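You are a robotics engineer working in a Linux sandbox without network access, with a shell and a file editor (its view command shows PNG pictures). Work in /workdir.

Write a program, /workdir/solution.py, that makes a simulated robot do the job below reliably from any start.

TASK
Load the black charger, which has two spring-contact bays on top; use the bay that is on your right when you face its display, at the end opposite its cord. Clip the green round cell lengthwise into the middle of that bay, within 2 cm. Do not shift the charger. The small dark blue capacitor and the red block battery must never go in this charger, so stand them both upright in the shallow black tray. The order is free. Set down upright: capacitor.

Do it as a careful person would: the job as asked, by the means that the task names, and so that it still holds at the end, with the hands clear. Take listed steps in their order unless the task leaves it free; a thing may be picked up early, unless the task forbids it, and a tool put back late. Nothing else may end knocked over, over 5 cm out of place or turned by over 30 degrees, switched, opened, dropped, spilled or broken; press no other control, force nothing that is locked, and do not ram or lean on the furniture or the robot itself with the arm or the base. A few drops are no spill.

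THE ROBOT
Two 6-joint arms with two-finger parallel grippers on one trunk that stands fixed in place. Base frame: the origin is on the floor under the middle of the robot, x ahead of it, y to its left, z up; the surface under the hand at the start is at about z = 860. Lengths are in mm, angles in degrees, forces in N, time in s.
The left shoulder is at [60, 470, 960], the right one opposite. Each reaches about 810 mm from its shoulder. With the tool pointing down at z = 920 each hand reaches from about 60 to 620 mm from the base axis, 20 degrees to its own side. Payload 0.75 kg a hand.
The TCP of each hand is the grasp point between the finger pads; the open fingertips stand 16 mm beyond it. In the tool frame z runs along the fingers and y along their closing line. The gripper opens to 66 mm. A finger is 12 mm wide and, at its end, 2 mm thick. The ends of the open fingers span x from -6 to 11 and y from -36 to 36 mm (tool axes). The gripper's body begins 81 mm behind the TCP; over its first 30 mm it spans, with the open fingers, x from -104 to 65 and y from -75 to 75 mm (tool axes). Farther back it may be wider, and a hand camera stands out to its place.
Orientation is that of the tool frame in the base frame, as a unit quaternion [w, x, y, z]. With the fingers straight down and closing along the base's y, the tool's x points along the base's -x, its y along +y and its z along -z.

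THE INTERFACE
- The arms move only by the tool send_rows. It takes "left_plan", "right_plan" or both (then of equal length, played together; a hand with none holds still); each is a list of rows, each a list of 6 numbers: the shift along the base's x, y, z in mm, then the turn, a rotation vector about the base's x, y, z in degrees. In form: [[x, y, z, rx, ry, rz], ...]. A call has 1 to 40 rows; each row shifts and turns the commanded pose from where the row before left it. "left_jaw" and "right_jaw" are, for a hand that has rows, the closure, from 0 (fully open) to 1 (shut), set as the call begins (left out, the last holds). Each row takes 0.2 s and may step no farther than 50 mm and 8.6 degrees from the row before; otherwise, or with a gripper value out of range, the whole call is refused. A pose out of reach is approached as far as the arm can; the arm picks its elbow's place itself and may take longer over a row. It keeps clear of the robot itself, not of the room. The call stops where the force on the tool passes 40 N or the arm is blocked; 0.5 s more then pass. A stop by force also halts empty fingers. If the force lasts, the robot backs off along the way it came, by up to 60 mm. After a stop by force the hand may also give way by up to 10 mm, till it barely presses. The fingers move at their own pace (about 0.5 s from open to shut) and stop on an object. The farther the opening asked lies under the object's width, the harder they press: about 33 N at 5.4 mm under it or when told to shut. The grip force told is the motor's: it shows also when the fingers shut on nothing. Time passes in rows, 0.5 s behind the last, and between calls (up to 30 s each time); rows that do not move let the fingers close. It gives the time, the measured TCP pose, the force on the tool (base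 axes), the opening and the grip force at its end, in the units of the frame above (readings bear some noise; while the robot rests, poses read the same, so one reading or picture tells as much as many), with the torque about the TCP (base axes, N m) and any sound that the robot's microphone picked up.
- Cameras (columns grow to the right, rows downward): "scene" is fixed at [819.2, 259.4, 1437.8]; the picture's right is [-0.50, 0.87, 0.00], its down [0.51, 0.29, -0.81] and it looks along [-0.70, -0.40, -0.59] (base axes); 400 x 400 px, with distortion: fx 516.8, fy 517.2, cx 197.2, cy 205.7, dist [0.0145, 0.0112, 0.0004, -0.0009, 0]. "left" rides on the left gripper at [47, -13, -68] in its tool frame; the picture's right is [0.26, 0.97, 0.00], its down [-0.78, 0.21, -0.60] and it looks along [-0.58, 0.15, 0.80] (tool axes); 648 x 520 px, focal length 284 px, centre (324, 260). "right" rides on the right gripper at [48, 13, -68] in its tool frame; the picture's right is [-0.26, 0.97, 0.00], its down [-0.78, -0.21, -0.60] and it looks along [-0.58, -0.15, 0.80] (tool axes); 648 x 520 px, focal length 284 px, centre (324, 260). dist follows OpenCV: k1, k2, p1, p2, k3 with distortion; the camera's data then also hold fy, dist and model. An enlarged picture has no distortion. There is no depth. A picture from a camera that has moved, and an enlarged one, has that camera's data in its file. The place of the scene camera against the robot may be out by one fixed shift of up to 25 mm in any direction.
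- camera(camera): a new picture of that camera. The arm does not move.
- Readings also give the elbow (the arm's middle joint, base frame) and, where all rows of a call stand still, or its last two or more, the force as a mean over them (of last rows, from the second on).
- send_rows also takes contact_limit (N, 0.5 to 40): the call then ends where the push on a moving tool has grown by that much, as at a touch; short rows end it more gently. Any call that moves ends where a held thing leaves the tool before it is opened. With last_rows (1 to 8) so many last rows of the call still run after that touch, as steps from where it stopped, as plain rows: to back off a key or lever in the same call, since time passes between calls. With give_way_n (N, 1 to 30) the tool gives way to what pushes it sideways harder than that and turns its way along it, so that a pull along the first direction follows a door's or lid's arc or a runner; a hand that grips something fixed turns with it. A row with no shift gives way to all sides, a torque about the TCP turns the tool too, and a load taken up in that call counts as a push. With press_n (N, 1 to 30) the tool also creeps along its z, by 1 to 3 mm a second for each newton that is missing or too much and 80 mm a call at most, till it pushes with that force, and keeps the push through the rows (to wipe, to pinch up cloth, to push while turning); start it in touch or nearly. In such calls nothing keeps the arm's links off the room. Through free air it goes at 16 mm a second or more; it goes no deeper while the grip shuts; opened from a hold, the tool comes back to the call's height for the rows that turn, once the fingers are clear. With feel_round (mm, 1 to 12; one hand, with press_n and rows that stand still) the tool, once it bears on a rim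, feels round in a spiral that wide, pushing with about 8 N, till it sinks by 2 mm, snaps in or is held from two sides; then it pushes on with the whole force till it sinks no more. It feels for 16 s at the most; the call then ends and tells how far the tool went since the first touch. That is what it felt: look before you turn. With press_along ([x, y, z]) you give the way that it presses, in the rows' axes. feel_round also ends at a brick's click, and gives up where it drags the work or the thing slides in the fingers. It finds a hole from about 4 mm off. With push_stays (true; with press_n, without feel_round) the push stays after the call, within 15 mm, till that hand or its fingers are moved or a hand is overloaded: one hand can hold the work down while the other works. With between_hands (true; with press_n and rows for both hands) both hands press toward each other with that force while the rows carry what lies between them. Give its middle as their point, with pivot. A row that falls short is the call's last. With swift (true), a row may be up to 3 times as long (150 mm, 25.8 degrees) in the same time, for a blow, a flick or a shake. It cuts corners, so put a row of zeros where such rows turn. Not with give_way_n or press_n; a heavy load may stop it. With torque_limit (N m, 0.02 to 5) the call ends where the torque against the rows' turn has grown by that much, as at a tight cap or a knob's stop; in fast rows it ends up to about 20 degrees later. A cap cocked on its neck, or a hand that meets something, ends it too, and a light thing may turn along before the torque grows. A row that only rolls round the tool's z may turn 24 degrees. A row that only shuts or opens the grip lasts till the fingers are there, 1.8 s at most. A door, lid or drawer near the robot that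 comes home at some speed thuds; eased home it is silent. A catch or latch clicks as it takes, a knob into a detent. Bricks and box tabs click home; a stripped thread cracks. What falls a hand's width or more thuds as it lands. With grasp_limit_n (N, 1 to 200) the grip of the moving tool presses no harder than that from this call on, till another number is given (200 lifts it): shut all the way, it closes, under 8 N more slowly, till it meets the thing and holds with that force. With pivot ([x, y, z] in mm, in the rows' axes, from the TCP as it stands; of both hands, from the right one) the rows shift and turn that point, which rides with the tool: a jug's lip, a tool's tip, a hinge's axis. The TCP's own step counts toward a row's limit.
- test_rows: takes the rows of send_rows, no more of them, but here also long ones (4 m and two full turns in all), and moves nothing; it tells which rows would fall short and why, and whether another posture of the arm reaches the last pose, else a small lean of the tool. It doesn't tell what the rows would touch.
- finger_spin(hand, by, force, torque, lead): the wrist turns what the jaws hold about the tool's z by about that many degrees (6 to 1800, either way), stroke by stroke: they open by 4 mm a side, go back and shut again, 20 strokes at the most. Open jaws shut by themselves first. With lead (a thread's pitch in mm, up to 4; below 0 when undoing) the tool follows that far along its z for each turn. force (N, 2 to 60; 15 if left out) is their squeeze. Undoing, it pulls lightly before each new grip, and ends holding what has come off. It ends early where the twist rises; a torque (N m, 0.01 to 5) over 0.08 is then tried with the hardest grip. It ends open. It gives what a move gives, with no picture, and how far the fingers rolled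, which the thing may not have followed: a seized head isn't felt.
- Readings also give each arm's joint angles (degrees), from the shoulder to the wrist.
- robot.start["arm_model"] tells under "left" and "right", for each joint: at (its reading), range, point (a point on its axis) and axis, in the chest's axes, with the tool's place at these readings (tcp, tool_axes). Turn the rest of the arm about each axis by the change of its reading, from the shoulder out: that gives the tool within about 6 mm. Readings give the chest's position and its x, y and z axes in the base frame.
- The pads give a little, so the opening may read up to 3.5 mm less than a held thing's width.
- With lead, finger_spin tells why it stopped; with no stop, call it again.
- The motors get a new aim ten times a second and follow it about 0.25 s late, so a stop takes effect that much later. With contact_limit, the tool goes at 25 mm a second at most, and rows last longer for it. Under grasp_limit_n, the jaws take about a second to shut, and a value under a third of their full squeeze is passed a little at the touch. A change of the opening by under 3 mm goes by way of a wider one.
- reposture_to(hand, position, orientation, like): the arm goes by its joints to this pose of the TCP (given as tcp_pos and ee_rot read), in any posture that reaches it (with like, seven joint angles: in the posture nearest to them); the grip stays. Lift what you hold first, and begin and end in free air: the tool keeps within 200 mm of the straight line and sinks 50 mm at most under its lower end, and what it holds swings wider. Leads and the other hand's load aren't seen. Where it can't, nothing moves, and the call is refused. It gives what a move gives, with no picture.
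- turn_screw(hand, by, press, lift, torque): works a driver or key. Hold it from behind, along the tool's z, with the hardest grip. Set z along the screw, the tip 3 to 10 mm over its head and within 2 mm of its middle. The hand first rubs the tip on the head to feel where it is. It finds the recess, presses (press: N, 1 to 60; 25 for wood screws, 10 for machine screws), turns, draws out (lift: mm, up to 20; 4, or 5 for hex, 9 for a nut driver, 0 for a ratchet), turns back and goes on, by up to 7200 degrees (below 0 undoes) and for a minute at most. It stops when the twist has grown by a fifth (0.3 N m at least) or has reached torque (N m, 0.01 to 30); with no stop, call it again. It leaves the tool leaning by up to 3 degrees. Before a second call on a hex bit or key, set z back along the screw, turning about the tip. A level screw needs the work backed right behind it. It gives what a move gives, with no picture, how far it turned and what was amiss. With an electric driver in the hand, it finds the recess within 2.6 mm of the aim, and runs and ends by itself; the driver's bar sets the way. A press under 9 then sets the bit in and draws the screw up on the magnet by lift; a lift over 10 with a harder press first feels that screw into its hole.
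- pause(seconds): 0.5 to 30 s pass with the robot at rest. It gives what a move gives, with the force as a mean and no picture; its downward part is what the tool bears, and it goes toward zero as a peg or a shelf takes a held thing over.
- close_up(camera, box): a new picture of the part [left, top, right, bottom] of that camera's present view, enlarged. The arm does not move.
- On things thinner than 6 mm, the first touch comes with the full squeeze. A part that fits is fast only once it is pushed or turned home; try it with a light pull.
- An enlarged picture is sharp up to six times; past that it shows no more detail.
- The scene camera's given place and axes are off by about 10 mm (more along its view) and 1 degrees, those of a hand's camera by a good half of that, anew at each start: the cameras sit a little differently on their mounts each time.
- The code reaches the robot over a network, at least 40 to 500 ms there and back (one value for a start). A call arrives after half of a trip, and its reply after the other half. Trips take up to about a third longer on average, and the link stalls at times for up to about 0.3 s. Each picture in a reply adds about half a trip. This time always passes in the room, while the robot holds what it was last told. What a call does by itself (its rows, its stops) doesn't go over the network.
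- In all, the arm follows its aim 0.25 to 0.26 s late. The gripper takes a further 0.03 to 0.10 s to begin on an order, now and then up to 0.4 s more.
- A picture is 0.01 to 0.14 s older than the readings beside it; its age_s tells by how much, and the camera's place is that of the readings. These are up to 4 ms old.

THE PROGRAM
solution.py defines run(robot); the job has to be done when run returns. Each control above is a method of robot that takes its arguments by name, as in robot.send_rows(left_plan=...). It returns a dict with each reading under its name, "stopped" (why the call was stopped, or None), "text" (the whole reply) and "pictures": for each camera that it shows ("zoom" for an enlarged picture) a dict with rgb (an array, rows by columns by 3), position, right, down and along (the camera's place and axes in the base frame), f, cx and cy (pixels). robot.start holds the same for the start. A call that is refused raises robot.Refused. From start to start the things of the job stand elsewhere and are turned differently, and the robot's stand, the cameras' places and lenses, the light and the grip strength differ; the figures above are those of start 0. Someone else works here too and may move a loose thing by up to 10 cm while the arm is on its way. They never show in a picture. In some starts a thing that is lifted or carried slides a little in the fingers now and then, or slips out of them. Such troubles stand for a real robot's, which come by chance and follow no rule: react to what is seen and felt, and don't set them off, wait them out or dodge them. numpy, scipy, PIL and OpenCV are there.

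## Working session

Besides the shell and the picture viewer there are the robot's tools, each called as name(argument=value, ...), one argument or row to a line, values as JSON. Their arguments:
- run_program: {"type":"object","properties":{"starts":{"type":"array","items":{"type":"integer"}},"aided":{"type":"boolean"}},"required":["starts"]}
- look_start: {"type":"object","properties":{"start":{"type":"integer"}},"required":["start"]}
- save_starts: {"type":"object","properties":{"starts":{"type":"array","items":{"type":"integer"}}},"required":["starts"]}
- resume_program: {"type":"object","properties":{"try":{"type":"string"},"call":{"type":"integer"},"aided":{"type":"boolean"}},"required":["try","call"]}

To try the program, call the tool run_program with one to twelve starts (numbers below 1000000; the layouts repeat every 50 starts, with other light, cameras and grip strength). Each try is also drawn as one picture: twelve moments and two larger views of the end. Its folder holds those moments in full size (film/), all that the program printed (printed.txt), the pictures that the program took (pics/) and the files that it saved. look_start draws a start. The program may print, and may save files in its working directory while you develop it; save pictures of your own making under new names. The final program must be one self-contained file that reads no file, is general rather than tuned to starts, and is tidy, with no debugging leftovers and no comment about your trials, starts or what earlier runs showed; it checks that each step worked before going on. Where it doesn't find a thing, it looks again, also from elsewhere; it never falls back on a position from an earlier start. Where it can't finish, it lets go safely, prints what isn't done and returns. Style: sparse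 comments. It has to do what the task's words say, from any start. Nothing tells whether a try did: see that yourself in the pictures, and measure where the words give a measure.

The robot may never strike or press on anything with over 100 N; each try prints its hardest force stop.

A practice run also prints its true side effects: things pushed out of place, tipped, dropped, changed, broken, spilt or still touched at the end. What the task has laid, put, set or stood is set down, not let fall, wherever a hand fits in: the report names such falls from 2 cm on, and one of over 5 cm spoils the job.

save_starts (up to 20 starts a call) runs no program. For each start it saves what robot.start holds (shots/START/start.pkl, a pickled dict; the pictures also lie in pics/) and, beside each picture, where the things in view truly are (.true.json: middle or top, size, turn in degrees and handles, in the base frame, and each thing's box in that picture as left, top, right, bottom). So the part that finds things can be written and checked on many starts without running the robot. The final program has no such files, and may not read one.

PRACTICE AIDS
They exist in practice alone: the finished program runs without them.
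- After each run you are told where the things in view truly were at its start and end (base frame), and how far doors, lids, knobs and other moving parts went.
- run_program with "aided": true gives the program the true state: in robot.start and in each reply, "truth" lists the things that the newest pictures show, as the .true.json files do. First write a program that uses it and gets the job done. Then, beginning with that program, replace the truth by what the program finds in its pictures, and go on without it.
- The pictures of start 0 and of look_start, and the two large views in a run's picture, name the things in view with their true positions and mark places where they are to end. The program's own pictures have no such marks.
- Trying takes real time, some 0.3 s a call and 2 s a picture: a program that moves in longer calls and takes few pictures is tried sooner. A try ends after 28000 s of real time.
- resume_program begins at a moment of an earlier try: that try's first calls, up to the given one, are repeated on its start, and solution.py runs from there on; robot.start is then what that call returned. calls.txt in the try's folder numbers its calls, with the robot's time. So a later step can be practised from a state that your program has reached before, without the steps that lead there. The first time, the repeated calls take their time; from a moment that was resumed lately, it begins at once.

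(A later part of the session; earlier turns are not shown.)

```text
truly, parts that move: ultrasonic bath power switch turns from -12 (shut) to 12 (open) degrees: -12 at the start, -12 to -12 on the way, -12 at the end; left contact spring slides from 0 (shut) to 3 (open) mm: -0 at the start, -0 to -0 on the way, -0 at the end; right contact spring slides from 0 (shut) to 3 (open) mm: -0 at the start, -0 to 1.2 on the way, 1.1 at the end; disc hub turns from 0 (shut) to 360 (open) degrees: -0 at the start, -0 to -0 on the way, -0 at the end; fan push switch slides from 0 (shut) to 3 (open) mm: -0 at the start, -0 to -0 on the way, -0 at the end; bath start button slides from 0 (shut) to 2 (open) mm: -0 at the start, -0 to -0 on the way, -0 at the end; bath lid turns from 0 (shut) to 105 (open) degrees: -0 at the start, -0 to -0 on the way, -0 at the end; reset lever turns from 0 (shut) to 22 (open) degrees: -0 at the start, -0 to -0 on the way, -0 at the end
the right hand was stopped: stopped in row 7 (right hand): the held thing left the tool; the commanded pose is now the measured one
Done: the battery in the tray
Done: the capacitor in the tray
Done: the cell in the charger

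start 90730: the program ran to its end; ended at 239 s after 248 calls; force stops 0; side effects: none; picture: runs/049_start90730/film.png
truly, at the start (base frame, mm): rechargeable cell middle [279.0, 2.0, 867.0], turned 0.0 degrees; right charger bay top [448.0, 100.0, 896.0], turned 0.0 degrees; capacitor middle [426.0, 187.0, 875.0], turned -172.0 degrees; antistatic tray top [380.0, -150.0, 863.0], turned 0.0 degrees; block battery middle [361.0, 291.0, 884.0], turned 86.0 degrees; cell charger cord middle [455.0, 253.0, 877.0]; left contact spring middle [413.0, 75.0, 903.0], slid to -0.0 (shut 0.0, open 3.0); cell charger plug middle [440.0, 350.0, 881.0], turned 0.0 degrees; cell charger middle [430.0, 100.0, 883.0], turned 0.0 degrees; right contact spring middle [448.0, 75.0, 903.0], slid to -0.0 (shut 0.0, open 3.0); antistatic brush middle [490.0, 270.0, 868.0], turned 0.0 degrees; antistatic tray middle [380.0, -150.0, 871.0], turned 0.0 degrees; cleaning cloth middle [318.0, 418.0, 861.0]; blue audio board middle [535.0, 332.0, 865.0], turned -98.0 degrees; supply lead plug middle [538.0, 50.0, 863.0], turned -90.0 degrees; supply lead middle [616.0, 149.0, 863.0]
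truly, at the end (base frame, mm): rechargeable cell middle [446.0, 101.0, 903.0], turned 0.0 degrees; right charger bay top [448.0, 100.0, 896.0], turned 0.0 degrees; capacitor middle [427.0, -151.0, 879.0], turned -146.0 degrees; antistatic tray top [380.0, -150.0, 863.0], turned 0.0 degrees; block battery middle [346.0, -151.0, 888.0], turned 121.0 degrees; cleaning cloth middle [318.0, 418.0, 861.0]; cell charger plug middle [440.0, 350.0, 881.0], turned 0.0 degrees; cell charger cord middle [455.0, 254.0, 877.0]; antistatic brush middle [490.0, 270.0, 868.0], turned 0.0 degrees; antistatic tray middle [380.0, -150.0, 871.0], turned 0.0 degrees; lab beaker middle [525.0, 490.0, 907.0], turned -90.0 degrees; blue audio board middle [535.0, 332.0, 865.0], turned -98.0 degrees; cell charger middle [430.0, 100.0, 883.0], turned 0.0 degrees; left contact spring middle [413.0, 75.0, 903.0], slid to -0.0 (shut 0.0, open 3.0); four-port controller board middle [576.0, -274.0, 882.0], turned -90.0 degrees; card loader board middle [590.0, -413.0, 882.0], turned -88.0 degrees
truly, parts that move: left contact spring slides from 0 (shut) to 3 (open) mm: -0 at the start, -0 to -0 on the way, -0 at the end; right contact spring slides from 0 (shut) to 3 (open) mm: -0 at the start, -0 to 1.1 on the way, 1.1 at the end; ultrasonic bath power switch turns from -12 (shut) to 12 (open) degrees: -12 at the start, -12 to -12 on the way, -12 at the end; disc hub turns from 0 (shut) to 360 (open) degrees: -0 at the start, -0 to -0 on the way, -0 at the end; bath start button slides from 0 (shut) to 2 (open) mm: -0 at the start, -0 to -0 on the way, -0 at the end; fan push switch slides from 0 (shut) to 3 (open) mm: -0 at the start, -0 to -0 on the way, -0 at the end; reset lever turns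 from 0 (shut) to 22 (open) degrees: -0 at the start, -0 to -0 on the way, -0 at the end; fan rotor turns from 0 (shut) to 360 (open) degrees: 0 at the start, 0 to 0 on the way, 0 at the end
Done: the battery in the tray
Done: the capacitor in the tray
Done: the cell in the charger

start 90833: the program ran to its end; ended at 325 s after 262 calls; force stops 0; side effects: none; picture: runs/049_start90833/film.png
truly, at the start (base frame, mm): rechargeable cell middle [490.0, -93.0, 867.0], turned 0.0 degrees; right charger bay top [498.0, 50.0, 896.0], turned 0.0 degrees; capacitor middle [412.0, 50.0, 875.0], turned -147.0 degrees; antistatic tray top [430.0, -200.0, 863.0], turned 0.0 degrees; block battery middle [425.0, 229.0, 884.0], turned -87.0 degrees; cell charger middle [480.0, 50.0, 883.0], turned 0.0 degrees; antistatic tray middle [430.0, -200.0, 871.0], turned 0.0 degrees; cell charger cord middle [501.0, 202.0, 878.0]; cell charger plug middle [490.0, 300.0, 881.0], turned 0.0 degrees; antistatic brush middle [540.0, 220.0, 868.0], turned 0.0 degrees; cleaning cloth middle [368.0, 368.0, 861.0]; supply lead plug middle [588.0, 0.0, 863.0], turned -90.0 degrees; blue audio board middle [585.0, 282.0, 865.0], turned -98.0 degrees; four-port controller board middle [626.0, -324.0, 882.0], turned -90.0 degrees; supply lead middle [666.0, 99.0, 863.0]; fan push switch middle [680.0, -291.0, 903.0], slid to -0.0 (shut 0.0, open 3.0)
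truly, at the end (base frame, mm): rechargeable cell middle [497.0, 52.0, 903.0], turned 1.0 degrees; right charger bay top [497.0, 51.0, 896.0], turned 1.0 degrees; capacitor middle [461.0, -200.0, 879.0], turned -138.0 degrees; antistatic tray top [431.0, -200.0, 863.0], turned 0.0 degrees; block battery middle [399.0, -199.0, 888.0], turned -89.0 degrees; cleaning cloth middle [368.0, 368.0, 861.0]; cell charger plug middle [490.0, 300.0, 881.0], turned 0.0 degrees; antistatic tray middle [431.0, -200.0, 871.0], turned 0.0 degrees; cell charger cord middle [501.0, 203.0, 878.0]; antistatic brush middle [540.0, 220.0, 868.0], turned 0.0 degrees; blue audio board middle [585.0, 282.0, 865.0], turned -98.0 degrees; four-port controller board middle [626.0, -324.0, 882.0], turned -90.0 degrees; reset lever middle [620.0, -272.0, 894.0], turned to -0.0 degrees (shut 0.0, open 22.0); card loader board middle [640.0, -463.0, 882.0], turned -88.0 degrees; cell charger middle [480.0, 51.0, 883.0], turned 1.0 degrees; left contact spring middle [462.0, 26.0, 903.0], slid to -0.0 (shut 0.0, open 3.0)
truly, parts that move: fan push switch slides from 0 (shut) to 3 (open) mm: -0 at the start, -0 to -0 on the way, -0 at the end; ultrasonic bath power switch turns from -12 (shut) to 12 (open) degrees: -12 at the start, -12 to -12 on the way, -12 at the end; disc hub turns from 0 (shut) to 360 (open) degrees: -0 at the start, -0 to -0 on the way, -0 at the end; bench supply power switch turns from -12 (shut) to 12 (open) degrees: -12 at the start, -12 to -12 on the way, -12 at the end; left contact spring slides from 0 (shut) to 3 (open) mm: -0 at the start, -0 to -0 on the way, -0 at the end; right contact spring slides from 0 (shut) to 3 (open) mm: -0 at the start, -0 to 1.2 on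 the way, 1.1 at the end; fan rotor turns from 0 (shut) to 360 (open) degrees: 0 at the start, 0 to 0 on the way, 0 at the end; reset lever turns from 0 (shut) to 22 (open) degrees: -0 at the start, -0 to -0 on the way, -0 at the end
Done: the battery in the tray
Done: the capacitor in the tray
Done: the cell in the charger

start 90938: the program ran to its end; ended at 335 s after 293 calls; force stops 0; side effects: none; picture: runs/049_start90938/film.png
truly, at the start (base frame, mm): rechargeable cell middle [381.0, -19.0, 867.0], turned 0.0 degrees; right charger bay top [498.0, 0.0, 896.0], turned 0.0 degrees; capacitor middle [285.0, 124.0, 875.0], turned 125.0 degrees; antistatic tray top [430.0, -250.0, 863.0], turned 0.0 degrees; block battery middle [359.0, 157.0, 884.0], turned 165.0 degrees; antistatic tray middle [430.0, -250.0, 871.0], turned 0.0 degrees; cell charger middle [480.0, 0.0, 883.0], turned 0.0 degrees; cell charger cord middle [501.0, 152.0, 878.0]; cell charger plug middle [490.0, 250.0, 881.0], turned 0.0 degrees; cleaning cloth middle [368.0, 318.0, 861.0]; supply lead plug middle [588.0, -50.0, 863.0], turned -90.0 degrees; antistatic brush middle [540.0, 170.0, 868.0], turned 0.0 degrees; blue audio board middle [585.0, 232.0, 865.0], turned -98.0 degrees; four-port controller board middle [626.0, -374.0, 882.0], turned -90.0 degrees; supply lead middle [666.0, 49.0, 863.0]; fan push switch middle [680.0, -341.0, 903.0], slid to -0.0 (shut 0.0, open 3.0)
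truly, at the end (base frame, mm): rechargeable cell middle [493.0, 2.0, 903.0], turned -1.0 degrees; right charger bay top [495.0, 1.0, 896.0], turned -1.0 degrees; capacitor middle [475.0, -250.0, 879.0], turned 123.0 degrees; antistatic tray top [430.0, -250.0, 863.0], turned 0.0 degrees; block battery middle [399.0, -251.0, 888.0], turned -180.0 degrees; cleaning cloth middle [368.0, 318.0, 861.0]; antistatic tray middle [430.0, -250.0, 871.0], turned 0.0 degrees; cell charger plug middle [490.0, 251.0, 881.0], turned -1.0 degrees; lab beaker middle [575.0, 390.0, 907.0], turned -90.0 degrees; jug of flux cleaner middle [555.0, 500.0, 923.0], turned 0.0 degrees; cell charger cord middle [500.0, 153.0, 878.0]; four-port controller board middle [626.0, -374.0, 882.0], turned -90.0 degrees; antistatic brush middle [541.0, 171.0, 868.0], turned -1.0 degrees; blue audio board middle [585.0, 232.0, 865.0], turned -98.0 degrees; left contact spring middle [459.0, -24.0, 903.0], slid to -0.0 (shut 0.0, open 3.0); card loader board middle [640.0, -513.0, 882.0], turned -88.0 degrees
truly, parts that move: fan push switch slides from 0 (shut) to 3 (open) mm: -0 at the start, -0 to -0 on the way, -0 at the end; bath start button slides from 0 (shut) to 2 (open) mm: -0 at the start, -0 to -0 on the way, -0 at the end; ultrasonic bath power switch turns from -12 (shut) to 12 (open) degrees: -12 at the start, -12 to -12 on the way, -12 at the end; left contact spring slides from 0 (shut) to 3 (open) mm: -0 at the start, -0 to -0 on the way, -0 at the end; right contact spring slides from 0 (shut) to 3 (open) mm: -0 at the start, -0 to 1.2 on the way, 1.2 at the end; disc hub turns from 0 (shut) to 360 (open) degrees: -0 at the start, -0 to -0 on the way, -0 at the end; reset lever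 turns from 0 (shut) to 22 (open) degrees: -0 at the start, -0 to -0 on the way, -0 at the end; fan rotor turns from 0 (shut) to 360 (open) degrees: 0 at the start, 0 to 0 on the way, 0 at the end
Done: the battery in the tray
Done: the capacitor in the tray
Done: the cell in the charger

start 91041: the program ran to its end; ended at 286 s after 232 calls; force stops 0; side effects: none; picture: runs/049_start91041/film.png
truly, at the start (base frame, mm): rechargeable cell middle [312.0, -33.0, 867.0], turned 0.0 degrees; right charger bay top [448.0, 0.0, 896.0], turned 0.0 degrees; capacitor middle [259.0, 82.0, 875.0], turned -143.0 degrees; antistatic tray top [380.0, -250.0, 863.0], turned 0.0 degrees; block battery middle [371.0, 213.0, 884.0], turned -88.0 degrees; antistatic tray middle [380.0, -250.0, 871.0], turned 0.0 degrees; left contact spring middle [413.0, -25.0, 903.0], slid to -0.0 (shut 0.0, open 3.0); cell charger middle [430.0, 0.0, 883.0], turned 0.0 degrees; right contact spring middle [448.0, -25.0, 903.0], slid to -0.0 (shut 0.0, open 3.0); cell charger cord middle [451.0, 152.0, 878.0]; cell charger plug middle [440.0, 250.0, 881.0], turned 0.0 degrees; antistatic brush middle [490.0, 170.0, 868.0], turned 0.0 degrees; supply lead plug middle [538.0, -50.0, 863.0], turned -90.0 degrees; cleaning cloth middle [318.0, 318.0, 861.0]; four-port controller board middle [576.0, -374.0, 882.0], turned -90.0 degrees; fan push switch middle [630.0, -341.0, 903.0], slid to -0.0 (shut 0.0, open 3.0)
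truly, at the end (base frame, mm): rechargeable cell middle [447.0, 1.0, 903.0], turned 0.0 degrees; right charger bay top [448.0, 1.0, 896.0], turned 0.0 degrees; capacitor middle [412.0, -249.0, 879.0], turned -69.0 degrees; antistatic tray top [380.0, -250.0, 863.0], turned 0.0 degrees; block battery middle [349.0, -250.0, 888.0], turned -90.0 degrees; cleaning cloth middle [318.0, 318.0, 861.0]; antistatic tray middle [380.0, -250.0, 871.0], turned 0.0 degrees; cell charger plug middle [440.0, 250.0, 881.0], turned 0.0 degrees; cell charger cord middle [451.0, 152.0, 878.0]; four-port controller board middle [576.0, -374.0, 882.0], turned -90.0 degrees; antistatic brush middle [490.0, 170.0, 868.0], turned 0.0 degrees; blue audio board middle [535.0, 232.0, 865.0], turned -98.0 degrees; card loader board middle [590.0, -513.0, 882.0], turned -88.0 degrees; fan push switch middle [630.0, -341.0, 903.0], slid to -0.0 (shut 0.0, open 3.0); disc hub middle [620.0, -503.0, 919.0], turned to -0.0 degrees (shut 0.0, open 360.0); left contact spring middle [413.0, -25.0, 903.0], slid to -0.0 (shut 0.0, open 3.0)
truly, parts that move: left contact spring slides from 0 (shut) to 3 (open) mm: -0 at the start, -0 to -0 on the way, -0 at the end; right contact spring slides from 0 (shut) to 3 (open) mm: -0 at the start, -0 to 1.3 on the way, 1.1 at the end; fan push switch slides from 0 (shut) to 3 (open) mm: -0 at the start, -0 to -0 on the way, -0 at the end; bath start button slides from 0 (shut) to 2 (open) mm: -0 at the start, -0 to -0 on the way, -0 at the end; ultrasonic bath power switch turns from -12 (shut) to 12 (open) degrees: -12 at the start, -12 to -12 on the way, -12 at the end; disc hub turns from 0 (shut) to 360 (open) degrees: -0 at the start, -0 to -0 on the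 way, -0 at the end; fan rotor turns from 0 (shut) to 360 (open) degrees: 0 at the start, 0 to 0 on the way, 0 at the end; reset lever turns from 0 (shut) to 22 (open) degrees: -0 at the start, -0 to -0 on the way, -0 at the end
Done: the battery in the tray
Done: the capacitor in the tray
Done: the cell in the charger

start 91147: the program ran to its end; ended at 276 s after 238 calls; force stops 0; side effects: none; picture: runs/049_start91147/film.png
truly, at the start (base frame, mm): rechargeable cell middle [273.0, -55.0, 867.0], turned 0.0 degrees; right charger bay top [448.0, 50.0, 896.0], turned 0.0 degrees; capacitor middle [342.0, 63.0, 875.0], turned -31.0 degrees; antistatic tray top [380.0, -200.0, 863.0], turned 0.0 degrees; block battery middle [347.0, 245.0, 884.0], turned -42.0 degrees; antistatic tray middle [380.0, -200.0, 871.0], turned 0.0 degrees; left contact spring middle [413.0, 25.0, 903.0], slid to -0.0 (shut 0.0, open 3.0); cell charger middle [430.0, 50.0, 883.0], turned 0.0 degrees; cell charger cord middle [451.0, 202.0, 878.0]; cell charger plug middle [440.0, 300.0, 881.0], turned 0.0 degrees; antistatic brush middle [490.0, 220.0, 868.0], turned 0.0 degrees; cleaning cloth middle [318.0, 368.0, 861.0]; supply lead plug middle [538.0, 0.0, 863.0], turned -90.0 degrees; blue audio board middle [535.0, 282.0, 865.0], turned -98.0 degrees; supply lead middle [616.0, 99.0, 863.0]; four-port controller board middle [576.0, -324.0, 882.0], turned -90.0 degrees
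truly, at the end (base frame, mm): rechargeable cell middle [447.0, 51.0, 903.0], turned 0.0 degrees; right charger bay top [447.0, 51.0, 896.0], turned 0.0 degrees; capacitor middle [413.0, -200.0, 879.0], turned -30.0 degrees; antistatic tray top [381.0, -199.0, 863.0], turned 0.0 degrees; block battery middle [350.0, -199.0, 888.0], turned 0.0 degrees; cleaning cloth middle [318.0, 368.0, 861.0]; cell charger plug middle [440.0, 300.0, 881.0], turned 0.0 degrees; antistatic tray middle [381.0, -199.0, 871.0], turned 0.0 degrees; lab beaker middle [525.0, 440.0, 907.0], turned -90.0 degrees; cell charger cord middle [451.0, 202.0, 878.0]; antistatic brush middle [490.0, 220.0, 868.0], turned 0.0 degrees; blue audio board middle [535.0, 282.0, 865.0], turned -98.0 degrees; four-port controller board middle [576.0, -324.0, 882.0], turned -90.0 degrees; card loader board middle [590.0, -463.0, 882.0], turned -88.0 degrees; disc hub middle [620.0, -453.0, 919.0], turned to -0.0 degrees (shut 0.0, open 360.0); cell charger middle [430.0, 51.0, 883.0], turned 0.0 degrees
truly, parts that move: left contact spring slides from 0 (shut) to 3 (open) mm: -0 at the start, -0 to -0 on the way, -0 at the end; ultrasonic bath power switch turns from -12 (shut) to 12 (open) degrees: -12 at the start, -12 to -12 on the way, -12 at the end; right contact spring slides from 0 (shut) to 3 (open) mm: -0 at the start, -0 to 1.1 on the way, 1.1 at the end; disc hub turns from 0 (shut) to 360 (open) degrees: -0 at the start, -0 to -0 on the way, -0 at the end; fan push switch slides from 0 (shut) to 3 (open) mm: -0 at the start, -0 to -0 on the way, -0 at the end; reset lever turns from 0 (shut) to 22 (open) degrees: -0 at the start, -0 to -0 on the way, -0 at the end; bath start button slides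 from 0 (shut) to 2 (open) mm: -0 at the start, -0 to -0 on the way, -0 at the end
Done: the battery in the tray
Done: the capacitor in the tray
Done: the cell in the charger
```

```bash
cd /workdir; md5sum solution.py dev/final_v4.py runs/049_start90625/solution.py; ls runs | tail -13; for d in runs/049_*; do echo "$d: $(grep -vc '^Done' $d/printed.txt) other lines, $(grep -c '^Done' $d/printed.txt) done"; done; ls runs/049_start90625/film; ls runs/049_start90625/pics | grep png | awk 'NR>40 && NR<110' | tr '\n' ' '
```

```text
7fe3ac9da977b6ba741b5e21f98b0352  solution.py
7fe3ac9da977b6ba741b5e21f98b0352  dev/final_v4.py
7fe3ac9da977b6ba741b5e21f98b0352  runs/049_start90625/solution.py
048_start81044
049_start90044
049_start90105
049_start90209
049_start90313
049_start90418
049_start90522
049_start90625
049_start90730
049_start90833
049_start90938
049_start91041
049_start91147
runs/049_start90044: 0 other lines, 3 done
runs/049_start90105: 0 other lines, 3 done
runs/049_start90209: 0 other lines, 3 done
runs/049_start90313: 0 other lines, 3 done
runs/049_start90418: 0 other lines, 3 done
runs/049_start90522: 0 other lines, 3 done
runs/049_start90625: 1 other lines, 3 done
runs/049_start90730: 0 other lines, 3 done
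runs/049_start90833: 0 other lines, 3 done
runs/049_start90938: 0 other lines, 3 done
runs/049_start91041: 0 other lines, 3 done
runs/049_start91147: 0 other lines, 3 done
00_0s.png
01_24s.png
02_38s.png
03_62s.png
04_77s.png
05_104s.png
06_126s.png
07_158s.png
08_186s.png
09_233s.png
10_272s.png
11_337s.png
063_zoom.png 065_left.png 066_zoom.png 067_left.png 068_zoom.png 071_left.png 073_zoom.png 075_left.png 076_zoom.png 082_left.png 083_zoom.png 086_left.png 087_zoom.png 088_zoom.png 089_zoom.png 097_left.png 098_zoom.png 102_right.png 103_zoom.png 104_zoom.png 106_right.png 107_zoom.png 112_right.png 113_zoom.png 120_right.png 121_zoom.png 123_right.png 124_zoom.png 126_zoom.png 127_zoom.png 129_right.png 130_zoom.png 135_right.png 136_zoom.png 138_right.png 139_zoom.png 140_right.png 141_zoom.png 142_zoom.png 149_right.png 150_zoom.png 151_right.png 152_zoom.png 153_right.png 154_zoom.png 156_scene.png 157_zoom.png 160_left.png 161_zoom.png 164_left.png 165_zoom.png 167_left.png 168_zoom.png 179_left.png 180_zoom.png 182_left.png 183_zoom.png 190_left.png 191_zoom.png 195_right.png 196_zoom.png 197_zoom.png 198_zoom.png 200_right.png 201_zoom.png 207_right.png 208_zoom.png 210_right.png 211_zoom.png 
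```

View /workdir/runs/049_start90625/film.png

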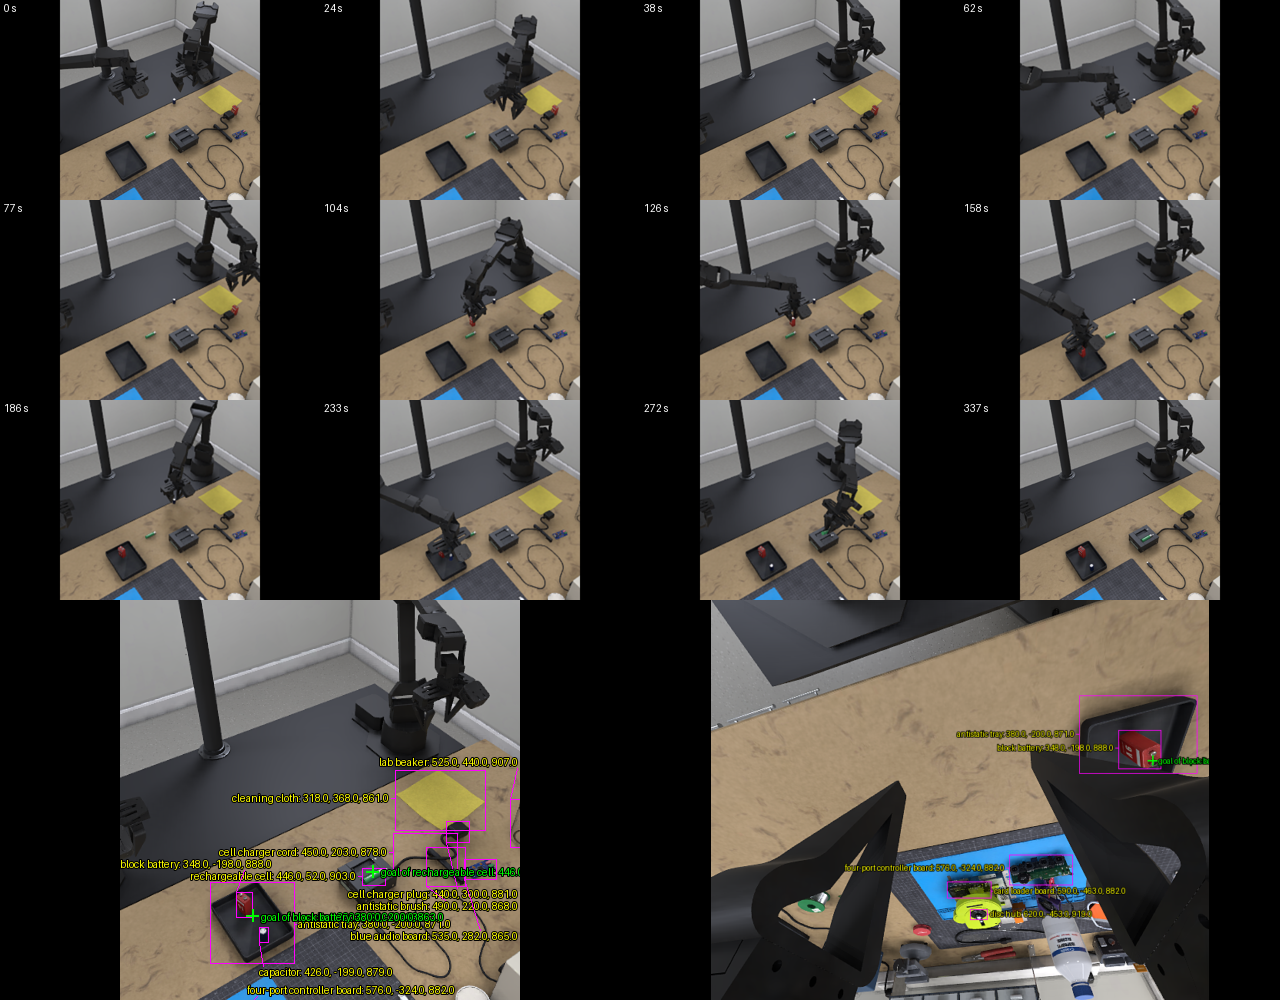

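```bash
cd /workdir; python3 - <<'E'
import cv2,numpy as np,glob,json
def load(f,t,size):
    im=cv2.resize(cv2.imread(f),size); im=(255*(im/255.)**0.7).astype(np.uint8); cv2.putText(im,t,(5,22),0,0.65,(0,255,255),2); return im
d='runs/049_start90625/pics/'
ims=[load(d+n+'.png',n,(432,346)) for n in ('112_right','120_right','123_right','135_right')]
cv2.imwrite('pics/slip.png',np.hstack(ims))
ims=[]
for run in sorted(glob.glob('runs/049_*')):
    zs=sorted(glob.glob(run+'/pics/*_zoom.png'))
    def green(f):
        a=cv2.imread(f).astype(int); return np.mean((a[...,1]>a[...,2]*1.3+10)&(a[...,1]>a[...,0]*1.05))
    f=next(f for f in zs[::-1] if green(f)>0.03)
    ims.append(load(f,run[-5:]+' '+f[-12:-9],(388,312)))
cv2.imwrite('pics/ends.png',np.vstack([np.hstack(ims[i:i+4]) for i in (0,4,8)]))
E
```

```text
(no output)
```

View /workdir/pics/slip.png

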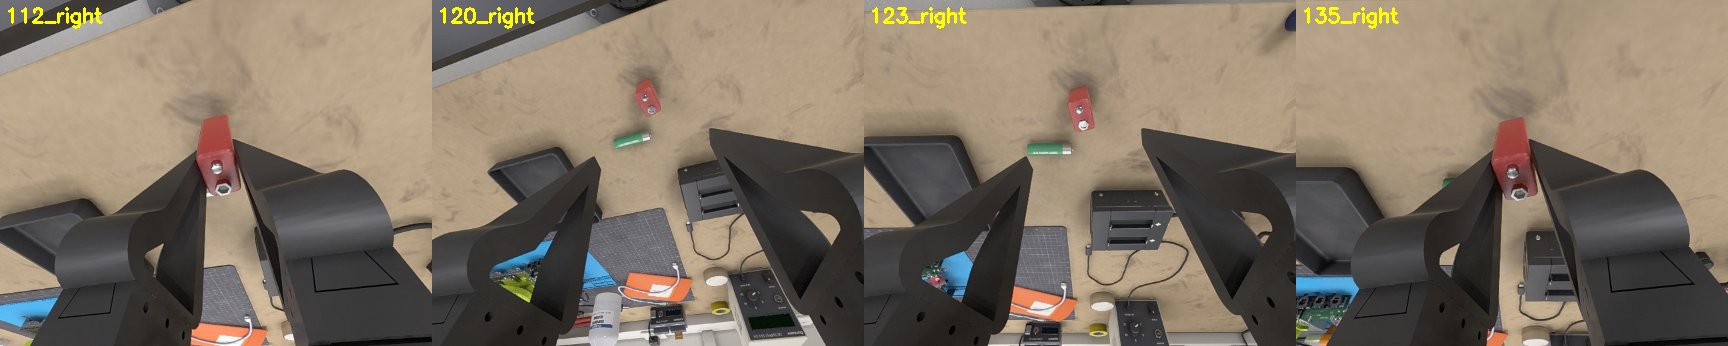

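View /workdir/pics/ends.png

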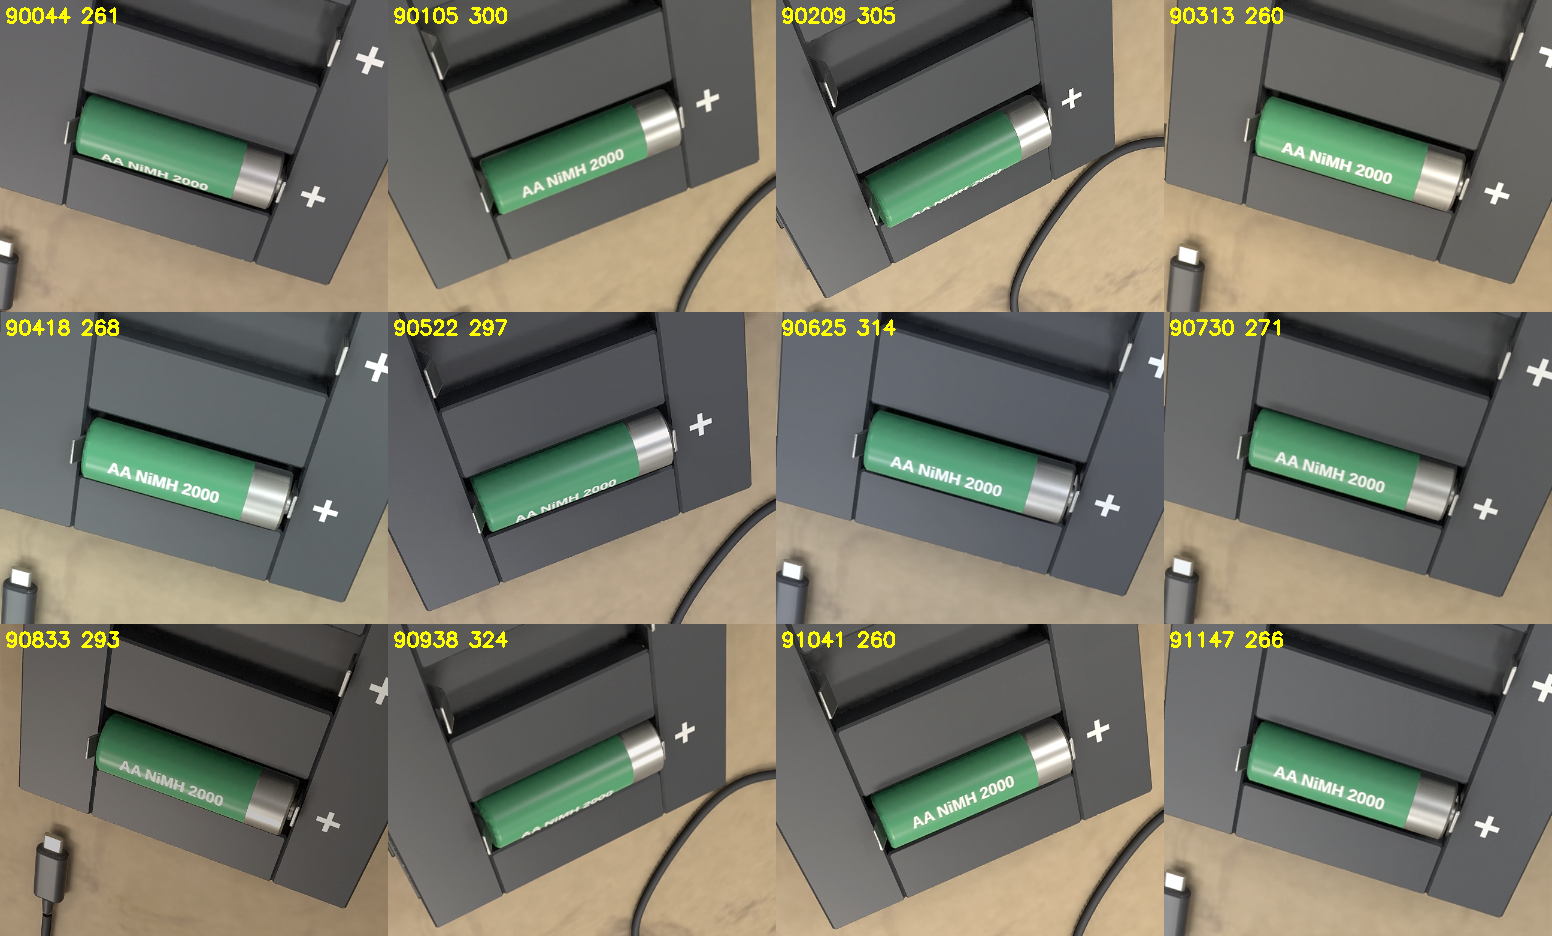

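run_program(
  starts=[92000,92106,92210,92312,92416,92520,92623,92728,92832,92936,93039,93149],
)

```text
start 92000: the program ran to its end; ended at 235 s after 229 calls; force stops 0; side effects: none; picture: runs/050_start92000/film.png
truly, at the start (base frame, mm): rechargeable cell middle [368.0, -72.0, 867.0], turned 0.0 degrees; right charger bay top [448.0, 50.0, 896.0], turned 0.0 degrees; capacitor middle [279.0, 98.0, 875.0], turned 64.0 degrees; antistatic tray top [380.0, -200.0, 863.0], turned 0.0 degrees; block battery middle [362.0, 200.0, 884.0], turned 26.0 degrees; antistatic tray middle [380.0, -200.0, 871.0], turned 0.0 degrees; left contact spring middle [413.0, 25.0, 903.0], slid to -0.0 (shut 0.0, open 3.0); cell charger middle [430.0, 50.0, 883.0], turned 0.0 degrees; cell charger cord middle [451.0, 202.0, 878.0]; cell charger plug middle [440.0, 300.0, 881.0], turned 0.0 degrees; supply lead plug middle [538.0, 0.0, 863.0], turned -90.0 degrees; antistatic brush middle [490.0, 220.0, 868.0], turned 0.0 degrees; cleaning cloth middle [318.0, 368.0, 861.0]; four-port controller board middle [576.0, -324.0, 882.0], turned -90.0 degrees; fan push switch middle [630.0, -291.0, 903.0], slid to -0.0 (shut 0.0, open 3.0); blue audio board middle [535.0, 282.0, 865.0], turned -98.0 degrees
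truly, at the end (base frame, mm): rechargeable cell middle [447.0, 52.0, 903.0], turned 1.0 degrees; right charger bay top [448.0, 52.0, 896.0], turned 1.0 degrees; capacitor middle [426.0, -199.0, 879.0], turned 157.0 degrees; antistatic tray top [380.0, -200.0, 863.0], turned 0.0 degrees; block battery middle [349.0, -200.0, 888.0], turned -1.0 degrees; cleaning cloth middle [318.0, 368.0, 861.0]; cell charger plug middle [440.0, 300.0, 881.0], turned 0.0 degrees; antistatic tray middle [380.0, -200.0, 871.0], turned 0.0 degrees; cell charger cord middle [451.0, 203.0, 878.0]; lab beaker middle [525.0, 440.0, 907.0], turned -90.0 degrees; antistatic brush middle [490.0, 221.0, 868.0], turned -1.0 degrees; blue audio board middle [535.0, 282.0, 865.0], turned -98.0 degrees; four-port controller board middle [576.0, -324.0, 882.0], turned -90.0 degrees; card loader board middle [590.0, -463.0, 882.0], turned -88.0 degrees; cell charger middle [430.0, 51.0, 883.0], turned 1.0 degrees; disc hub middle [620.0, -453.0, 919.0], turned to -0.0 degrees (shut 0.0, open 360.0)
truly, parts that move: left contact spring slides from 0 (shut) to 3 (open) mm: -0 at the start, -0 to -0 on the way, -0 at the end; fan push switch slides from 0 (shut) to 3 (open) mm: -0 at the start, -0 to -0 on the way, -0 at the end; ultrasonic bath power switch turns from -12 (shut) to 12 (open) degrees: -12 at the start, -12 to -12 on the way, -12 at the end; bath start button slides from 0 (shut) to 2 (open) mm: -0 at the start, -0 to -0 on the way, -0 at the end; right contact spring slides from 0 (shut) to 3 (open) mm: -0 at the start, -0 to 1.2 on the way, 1.1 at the end; reset lever turns from 0 (shut) to 22 (open) degrees: -0 at the start, -0 to -0 on the way, -0 at the end; disc hub turns from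 0 (shut) to 360 (open) degrees: -0 at the start, -0 to -0 on the way, -0 at the end; voltage dial turns from 0 (shut) to 240 (open) degrees: 0 at the start, 0 to 0 on the way, 0 at the end
Done: the battery in the tray
Done: the capacitor in the tray
Done: the cell in the charger

start 92106: the program ran to its end; ended at 373 s after 324 calls; force stops 0; side effects: none; picture: runs/050_start92106/film.png
truly, at the start (base frame, mm): rechargeable cell middle [295.0, -157.0, 867.0], turned 0.0 degrees; right charger bay top [448.0, 0.0, 896.0], turned 0.0 degrees; capacitor middle [411.0, 113.0, 875.0], turned 53.0 degrees; antistatic tray top [380.0, -250.0, 863.0], turned 0.0 degrees; block battery middle [259.0, 218.0, 884.0], turned 20.0 degrees; cell charger middle [430.0, 0.0, 883.0], turned 0.0 degrees; antistatic tray middle [380.0, -250.0, 871.0], turned 0.0 degrees; cell charger cord middle [451.0, 152.0, 878.0]; cell charger plug middle [440.0, 250.0, 881.0], turned 0.0 degrees; antistatic brush middle [490.0, 170.0, 868.0], turned 0.0 degrees; cleaning cloth middle [318.0, 318.0, 861.0]; supply lead plug middle [538.0, -50.0, 863.0], turned -90.0 degrees; blue audio board middle [535.0, 232.0, 865.0], turned -98.0 degrees; supply lead middle [616.0, 49.0, 863.0]; four-port controller board middle [576.0, -374.0, 882.0], turned -90.0 degrees; fan push switch middle [630.0, -341.0, 903.0], slid to -0.0 (shut 0.0, open 3.0)
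truly, at the end (base frame, mm): rechargeable cell middle [446.0, 1.0, 903.0], turned 0.0 degrees; right charger bay top [448.0, 0.0, 896.0], turned 0.0 degrees; capacitor middle [413.0, -248.0, 879.0], turned 61.0 degrees; antistatic tray top [381.0, -250.0, 863.0], turned 0.0 degrees; block battery middle [348.0, -248.0, 888.0], turned 0.0 degrees; cleaning cloth middle [318.0, 318.0, 861.0]; antistatic tray middle [381.0, -250.0, 871.0], turned 0.0 degrees; cell charger plug middle [440.0, 250.0, 881.0], turned 0.0 degrees; cell charger cord middle [451.0, 152.0, 878.0]; four-port controller board middle [576.0, -374.0, 882.0], turned -90.0 degrees; antistatic brush middle [490.0, 170.0, 868.0], turned 0.0 degrees; card loader board middle [590.0, -513.0, 882.0], turned -88.0 degrees; fan push switch middle [630.0, -341.0, 903.0], slid to -0.0 (shut 0.0, open 3.0); left contact spring middle [413.0, -25.0, 903.0], slid to -0.0 (shut 0.0, open 3.0); disc hub middle [620.0, -503.0, 919.0], turned to -0.0 degrees (shut 0.0, open 360.0); silicone soldering mat middle [614.0, -447.0, 864.0], turned -89.0 degrees
truly, parts that move: fan push switch slides from 0 (shut) to 3 (open) mm: -0 at the start, -0 to -0 on the way, -0 at the end; ultrasonic bath power switch turns from -12 (shut) to 12 (open) degrees: -12 at the start, -12 to -12 on the way, -12 at the end; left contact spring slides from 0 (shut) to 3 (open) mm: -0 at the start, -0 to -0 on the way, -0 at the end; right contact spring slides from 0 (shut) to 3 (open) mm: -0 at the start, -0 to 1.5 on the way, 1.2 at the end; disc hub turns from 0 (shut) to 360 (open) degrees: -0 at the start, -0 to -0 on the way, -0 at the end; fan rotor turns from 0 (shut) to 360 (open) degrees: 0 at the start, 0 to 0 on the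 way, 0 at the end; reset lever turns from 0 (shut) to 22 (open) degrees: -0 at the start, -0 to -0 on the way, -0 at the end; voltage dial turns from 0 (shut) to 240 (open) degrees: 0 at the start, 0 to 0 on the way, 0 at the end
the place for the capacitor keeps changing
Done: the battery in the tray
Done: the capacitor in the tray
Done: the cell in the charger

start 92210: the program ran to its end; ended at 328 s after 276 calls; force stops 2, the hardest at 40 N; side effects: none; picture: runs/050_start92210/film.png
truly, at the start (base frame, mm): rechargeable cell middle [419.0, -15.0, 867.0], turned 0.0 degrees; right charger bay top [448.0, 100.0, 896.0], turned 0.0 degrees; capacitor middle [405.0, 191.0, 875.0], turned 61.0 degrees; antistatic tray top [380.0, -150.0, 863.0], turned 0.0 degrees; block battery middle [420.0, 431.0, 884.0], turned -23.0 degrees; antistatic tray middle [380.0, -150.0, 871.0], turned 0.0 degrees; cell charger middle [430.0, 100.0, 883.0], turned 0.0 degrees; cell charger cord middle [451.0, 252.0, 878.0]; cell charger plug middle [440.0, 350.0, 881.0], turned 0.0 degrees; antistatic brush middle [490.0, 270.0, 868.0], turned 0.0 degrees; cleaning cloth middle [318.0, 418.0, 861.0]; supply lead plug middle [538.0, 50.0, 863.0], turned -90.0 degrees; blue audio board middle [535.0, 332.0, 865.0], turned -98.0 degrees; four-port controller board middle [576.0, -274.0, 882.0], turned -90.0 degrees; supply lead middle [616.0, 149.0, 863.0]; fan push switch middle [630.0, -241.0, 903.0], slid to -0.0 (shut 0.0, open 3.0)
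truly, at the end (base frame, mm): rechargeable cell middle [448.0, 100.0, 903.0], turned 0.0 degrees; right charger bay top [447.0, 100.0, 896.0], turned 0.0 degrees; capacitor middle [412.0, -148.0, 879.0], turned 61.0 degrees; antistatic tray top [381.0, -149.0, 863.0], turned 0.0 degrees; block battery middle [345.0, -153.0, 888.0], turned 178.0 degrees; cleaning cloth middle [318.0, 418.0, 861.0]; cell charger plug middle [440.0, 350.0, 881.0], turned 0.0 degrees; cell charger cord middle [451.0, 252.0, 878.0]; antistatic brush middle [490.0, 270.0, 868.0], turned 0.0 degrees; antistatic tray middle [381.0, -149.0, 871.0], turned 0.0 degrees; lab beaker middle [533.0, 480.0, 907.0], turned -82.0 degrees; blue audio board middle [535.0, 332.0, 865.0], turned -98.0 degrees; four-port controller board middle [576.0, -274.0, 882.0], turned -90.0 degrees; jug of flux cleaner middle [505.0, 600.0, 923.0], turned 0.0 degrees; cell charger middle [430.0, 100.0, 883.0], turned 0.0 degrees; left contact spring middle [412.0, 75.0, 903.0], slid to -0.0 (shut 0.0, open 3.0)
truly, parts that move: fan push switch slides from 0 (shut) to 3 (open) mm: -0 at the start, -0 to -0 on the way, -0 at the end; left contact spring slides from 0 (shut) to 3 (open) mm: -0 at the start, -0 to -0 on the way, -0 at the end; right contact spring slides from 0 (shut) to 3 (open) mm: -0 at the start, -0 to 1.6 on the way, 1.1 at the end; disc hub turns from 0 (shut) to 360 (open) degrees: -0 at the start, -0 to -0 on the way, -0 at the end; ultrasonic bath power switch turns from -12 (shut) to 12 (open) degrees: -12 at the start, -12 to -12 on the way, -12 at the end; bath start button slides from 0 (shut) to 2 (open) mm: -0 at the start, -0 to -0 on the way, -0 at the end; bath lid turns from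 0 (shut) to 105 (open) degrees: -0 at the start, -0 to -0 on the way, -0 at the end; reset lever turns from 0 (shut) to 22 (open) degrees: -0 at the start, -0 to -0 on the way, -0 at the end
the left hand was stopped: stopped in row 1 (left hand): the force on the tool passed its limit at 40 N (the readings are from after the stop); the commanded pose is now the measured one
the left hand was stopped: stopped in row 1 (left hand): the force on the tool passed its limit at 40 N (the readings are from after the stop); the commanded pose is now the measured one
Done: the battery in the tray
Done: the capacitor in the tray
Done: the cell in the charger

start 92312: the program ran to its end; ended at 345 s after 295 calls; force stops 0; side effects: none; picture: runs/050_start92312/film.png
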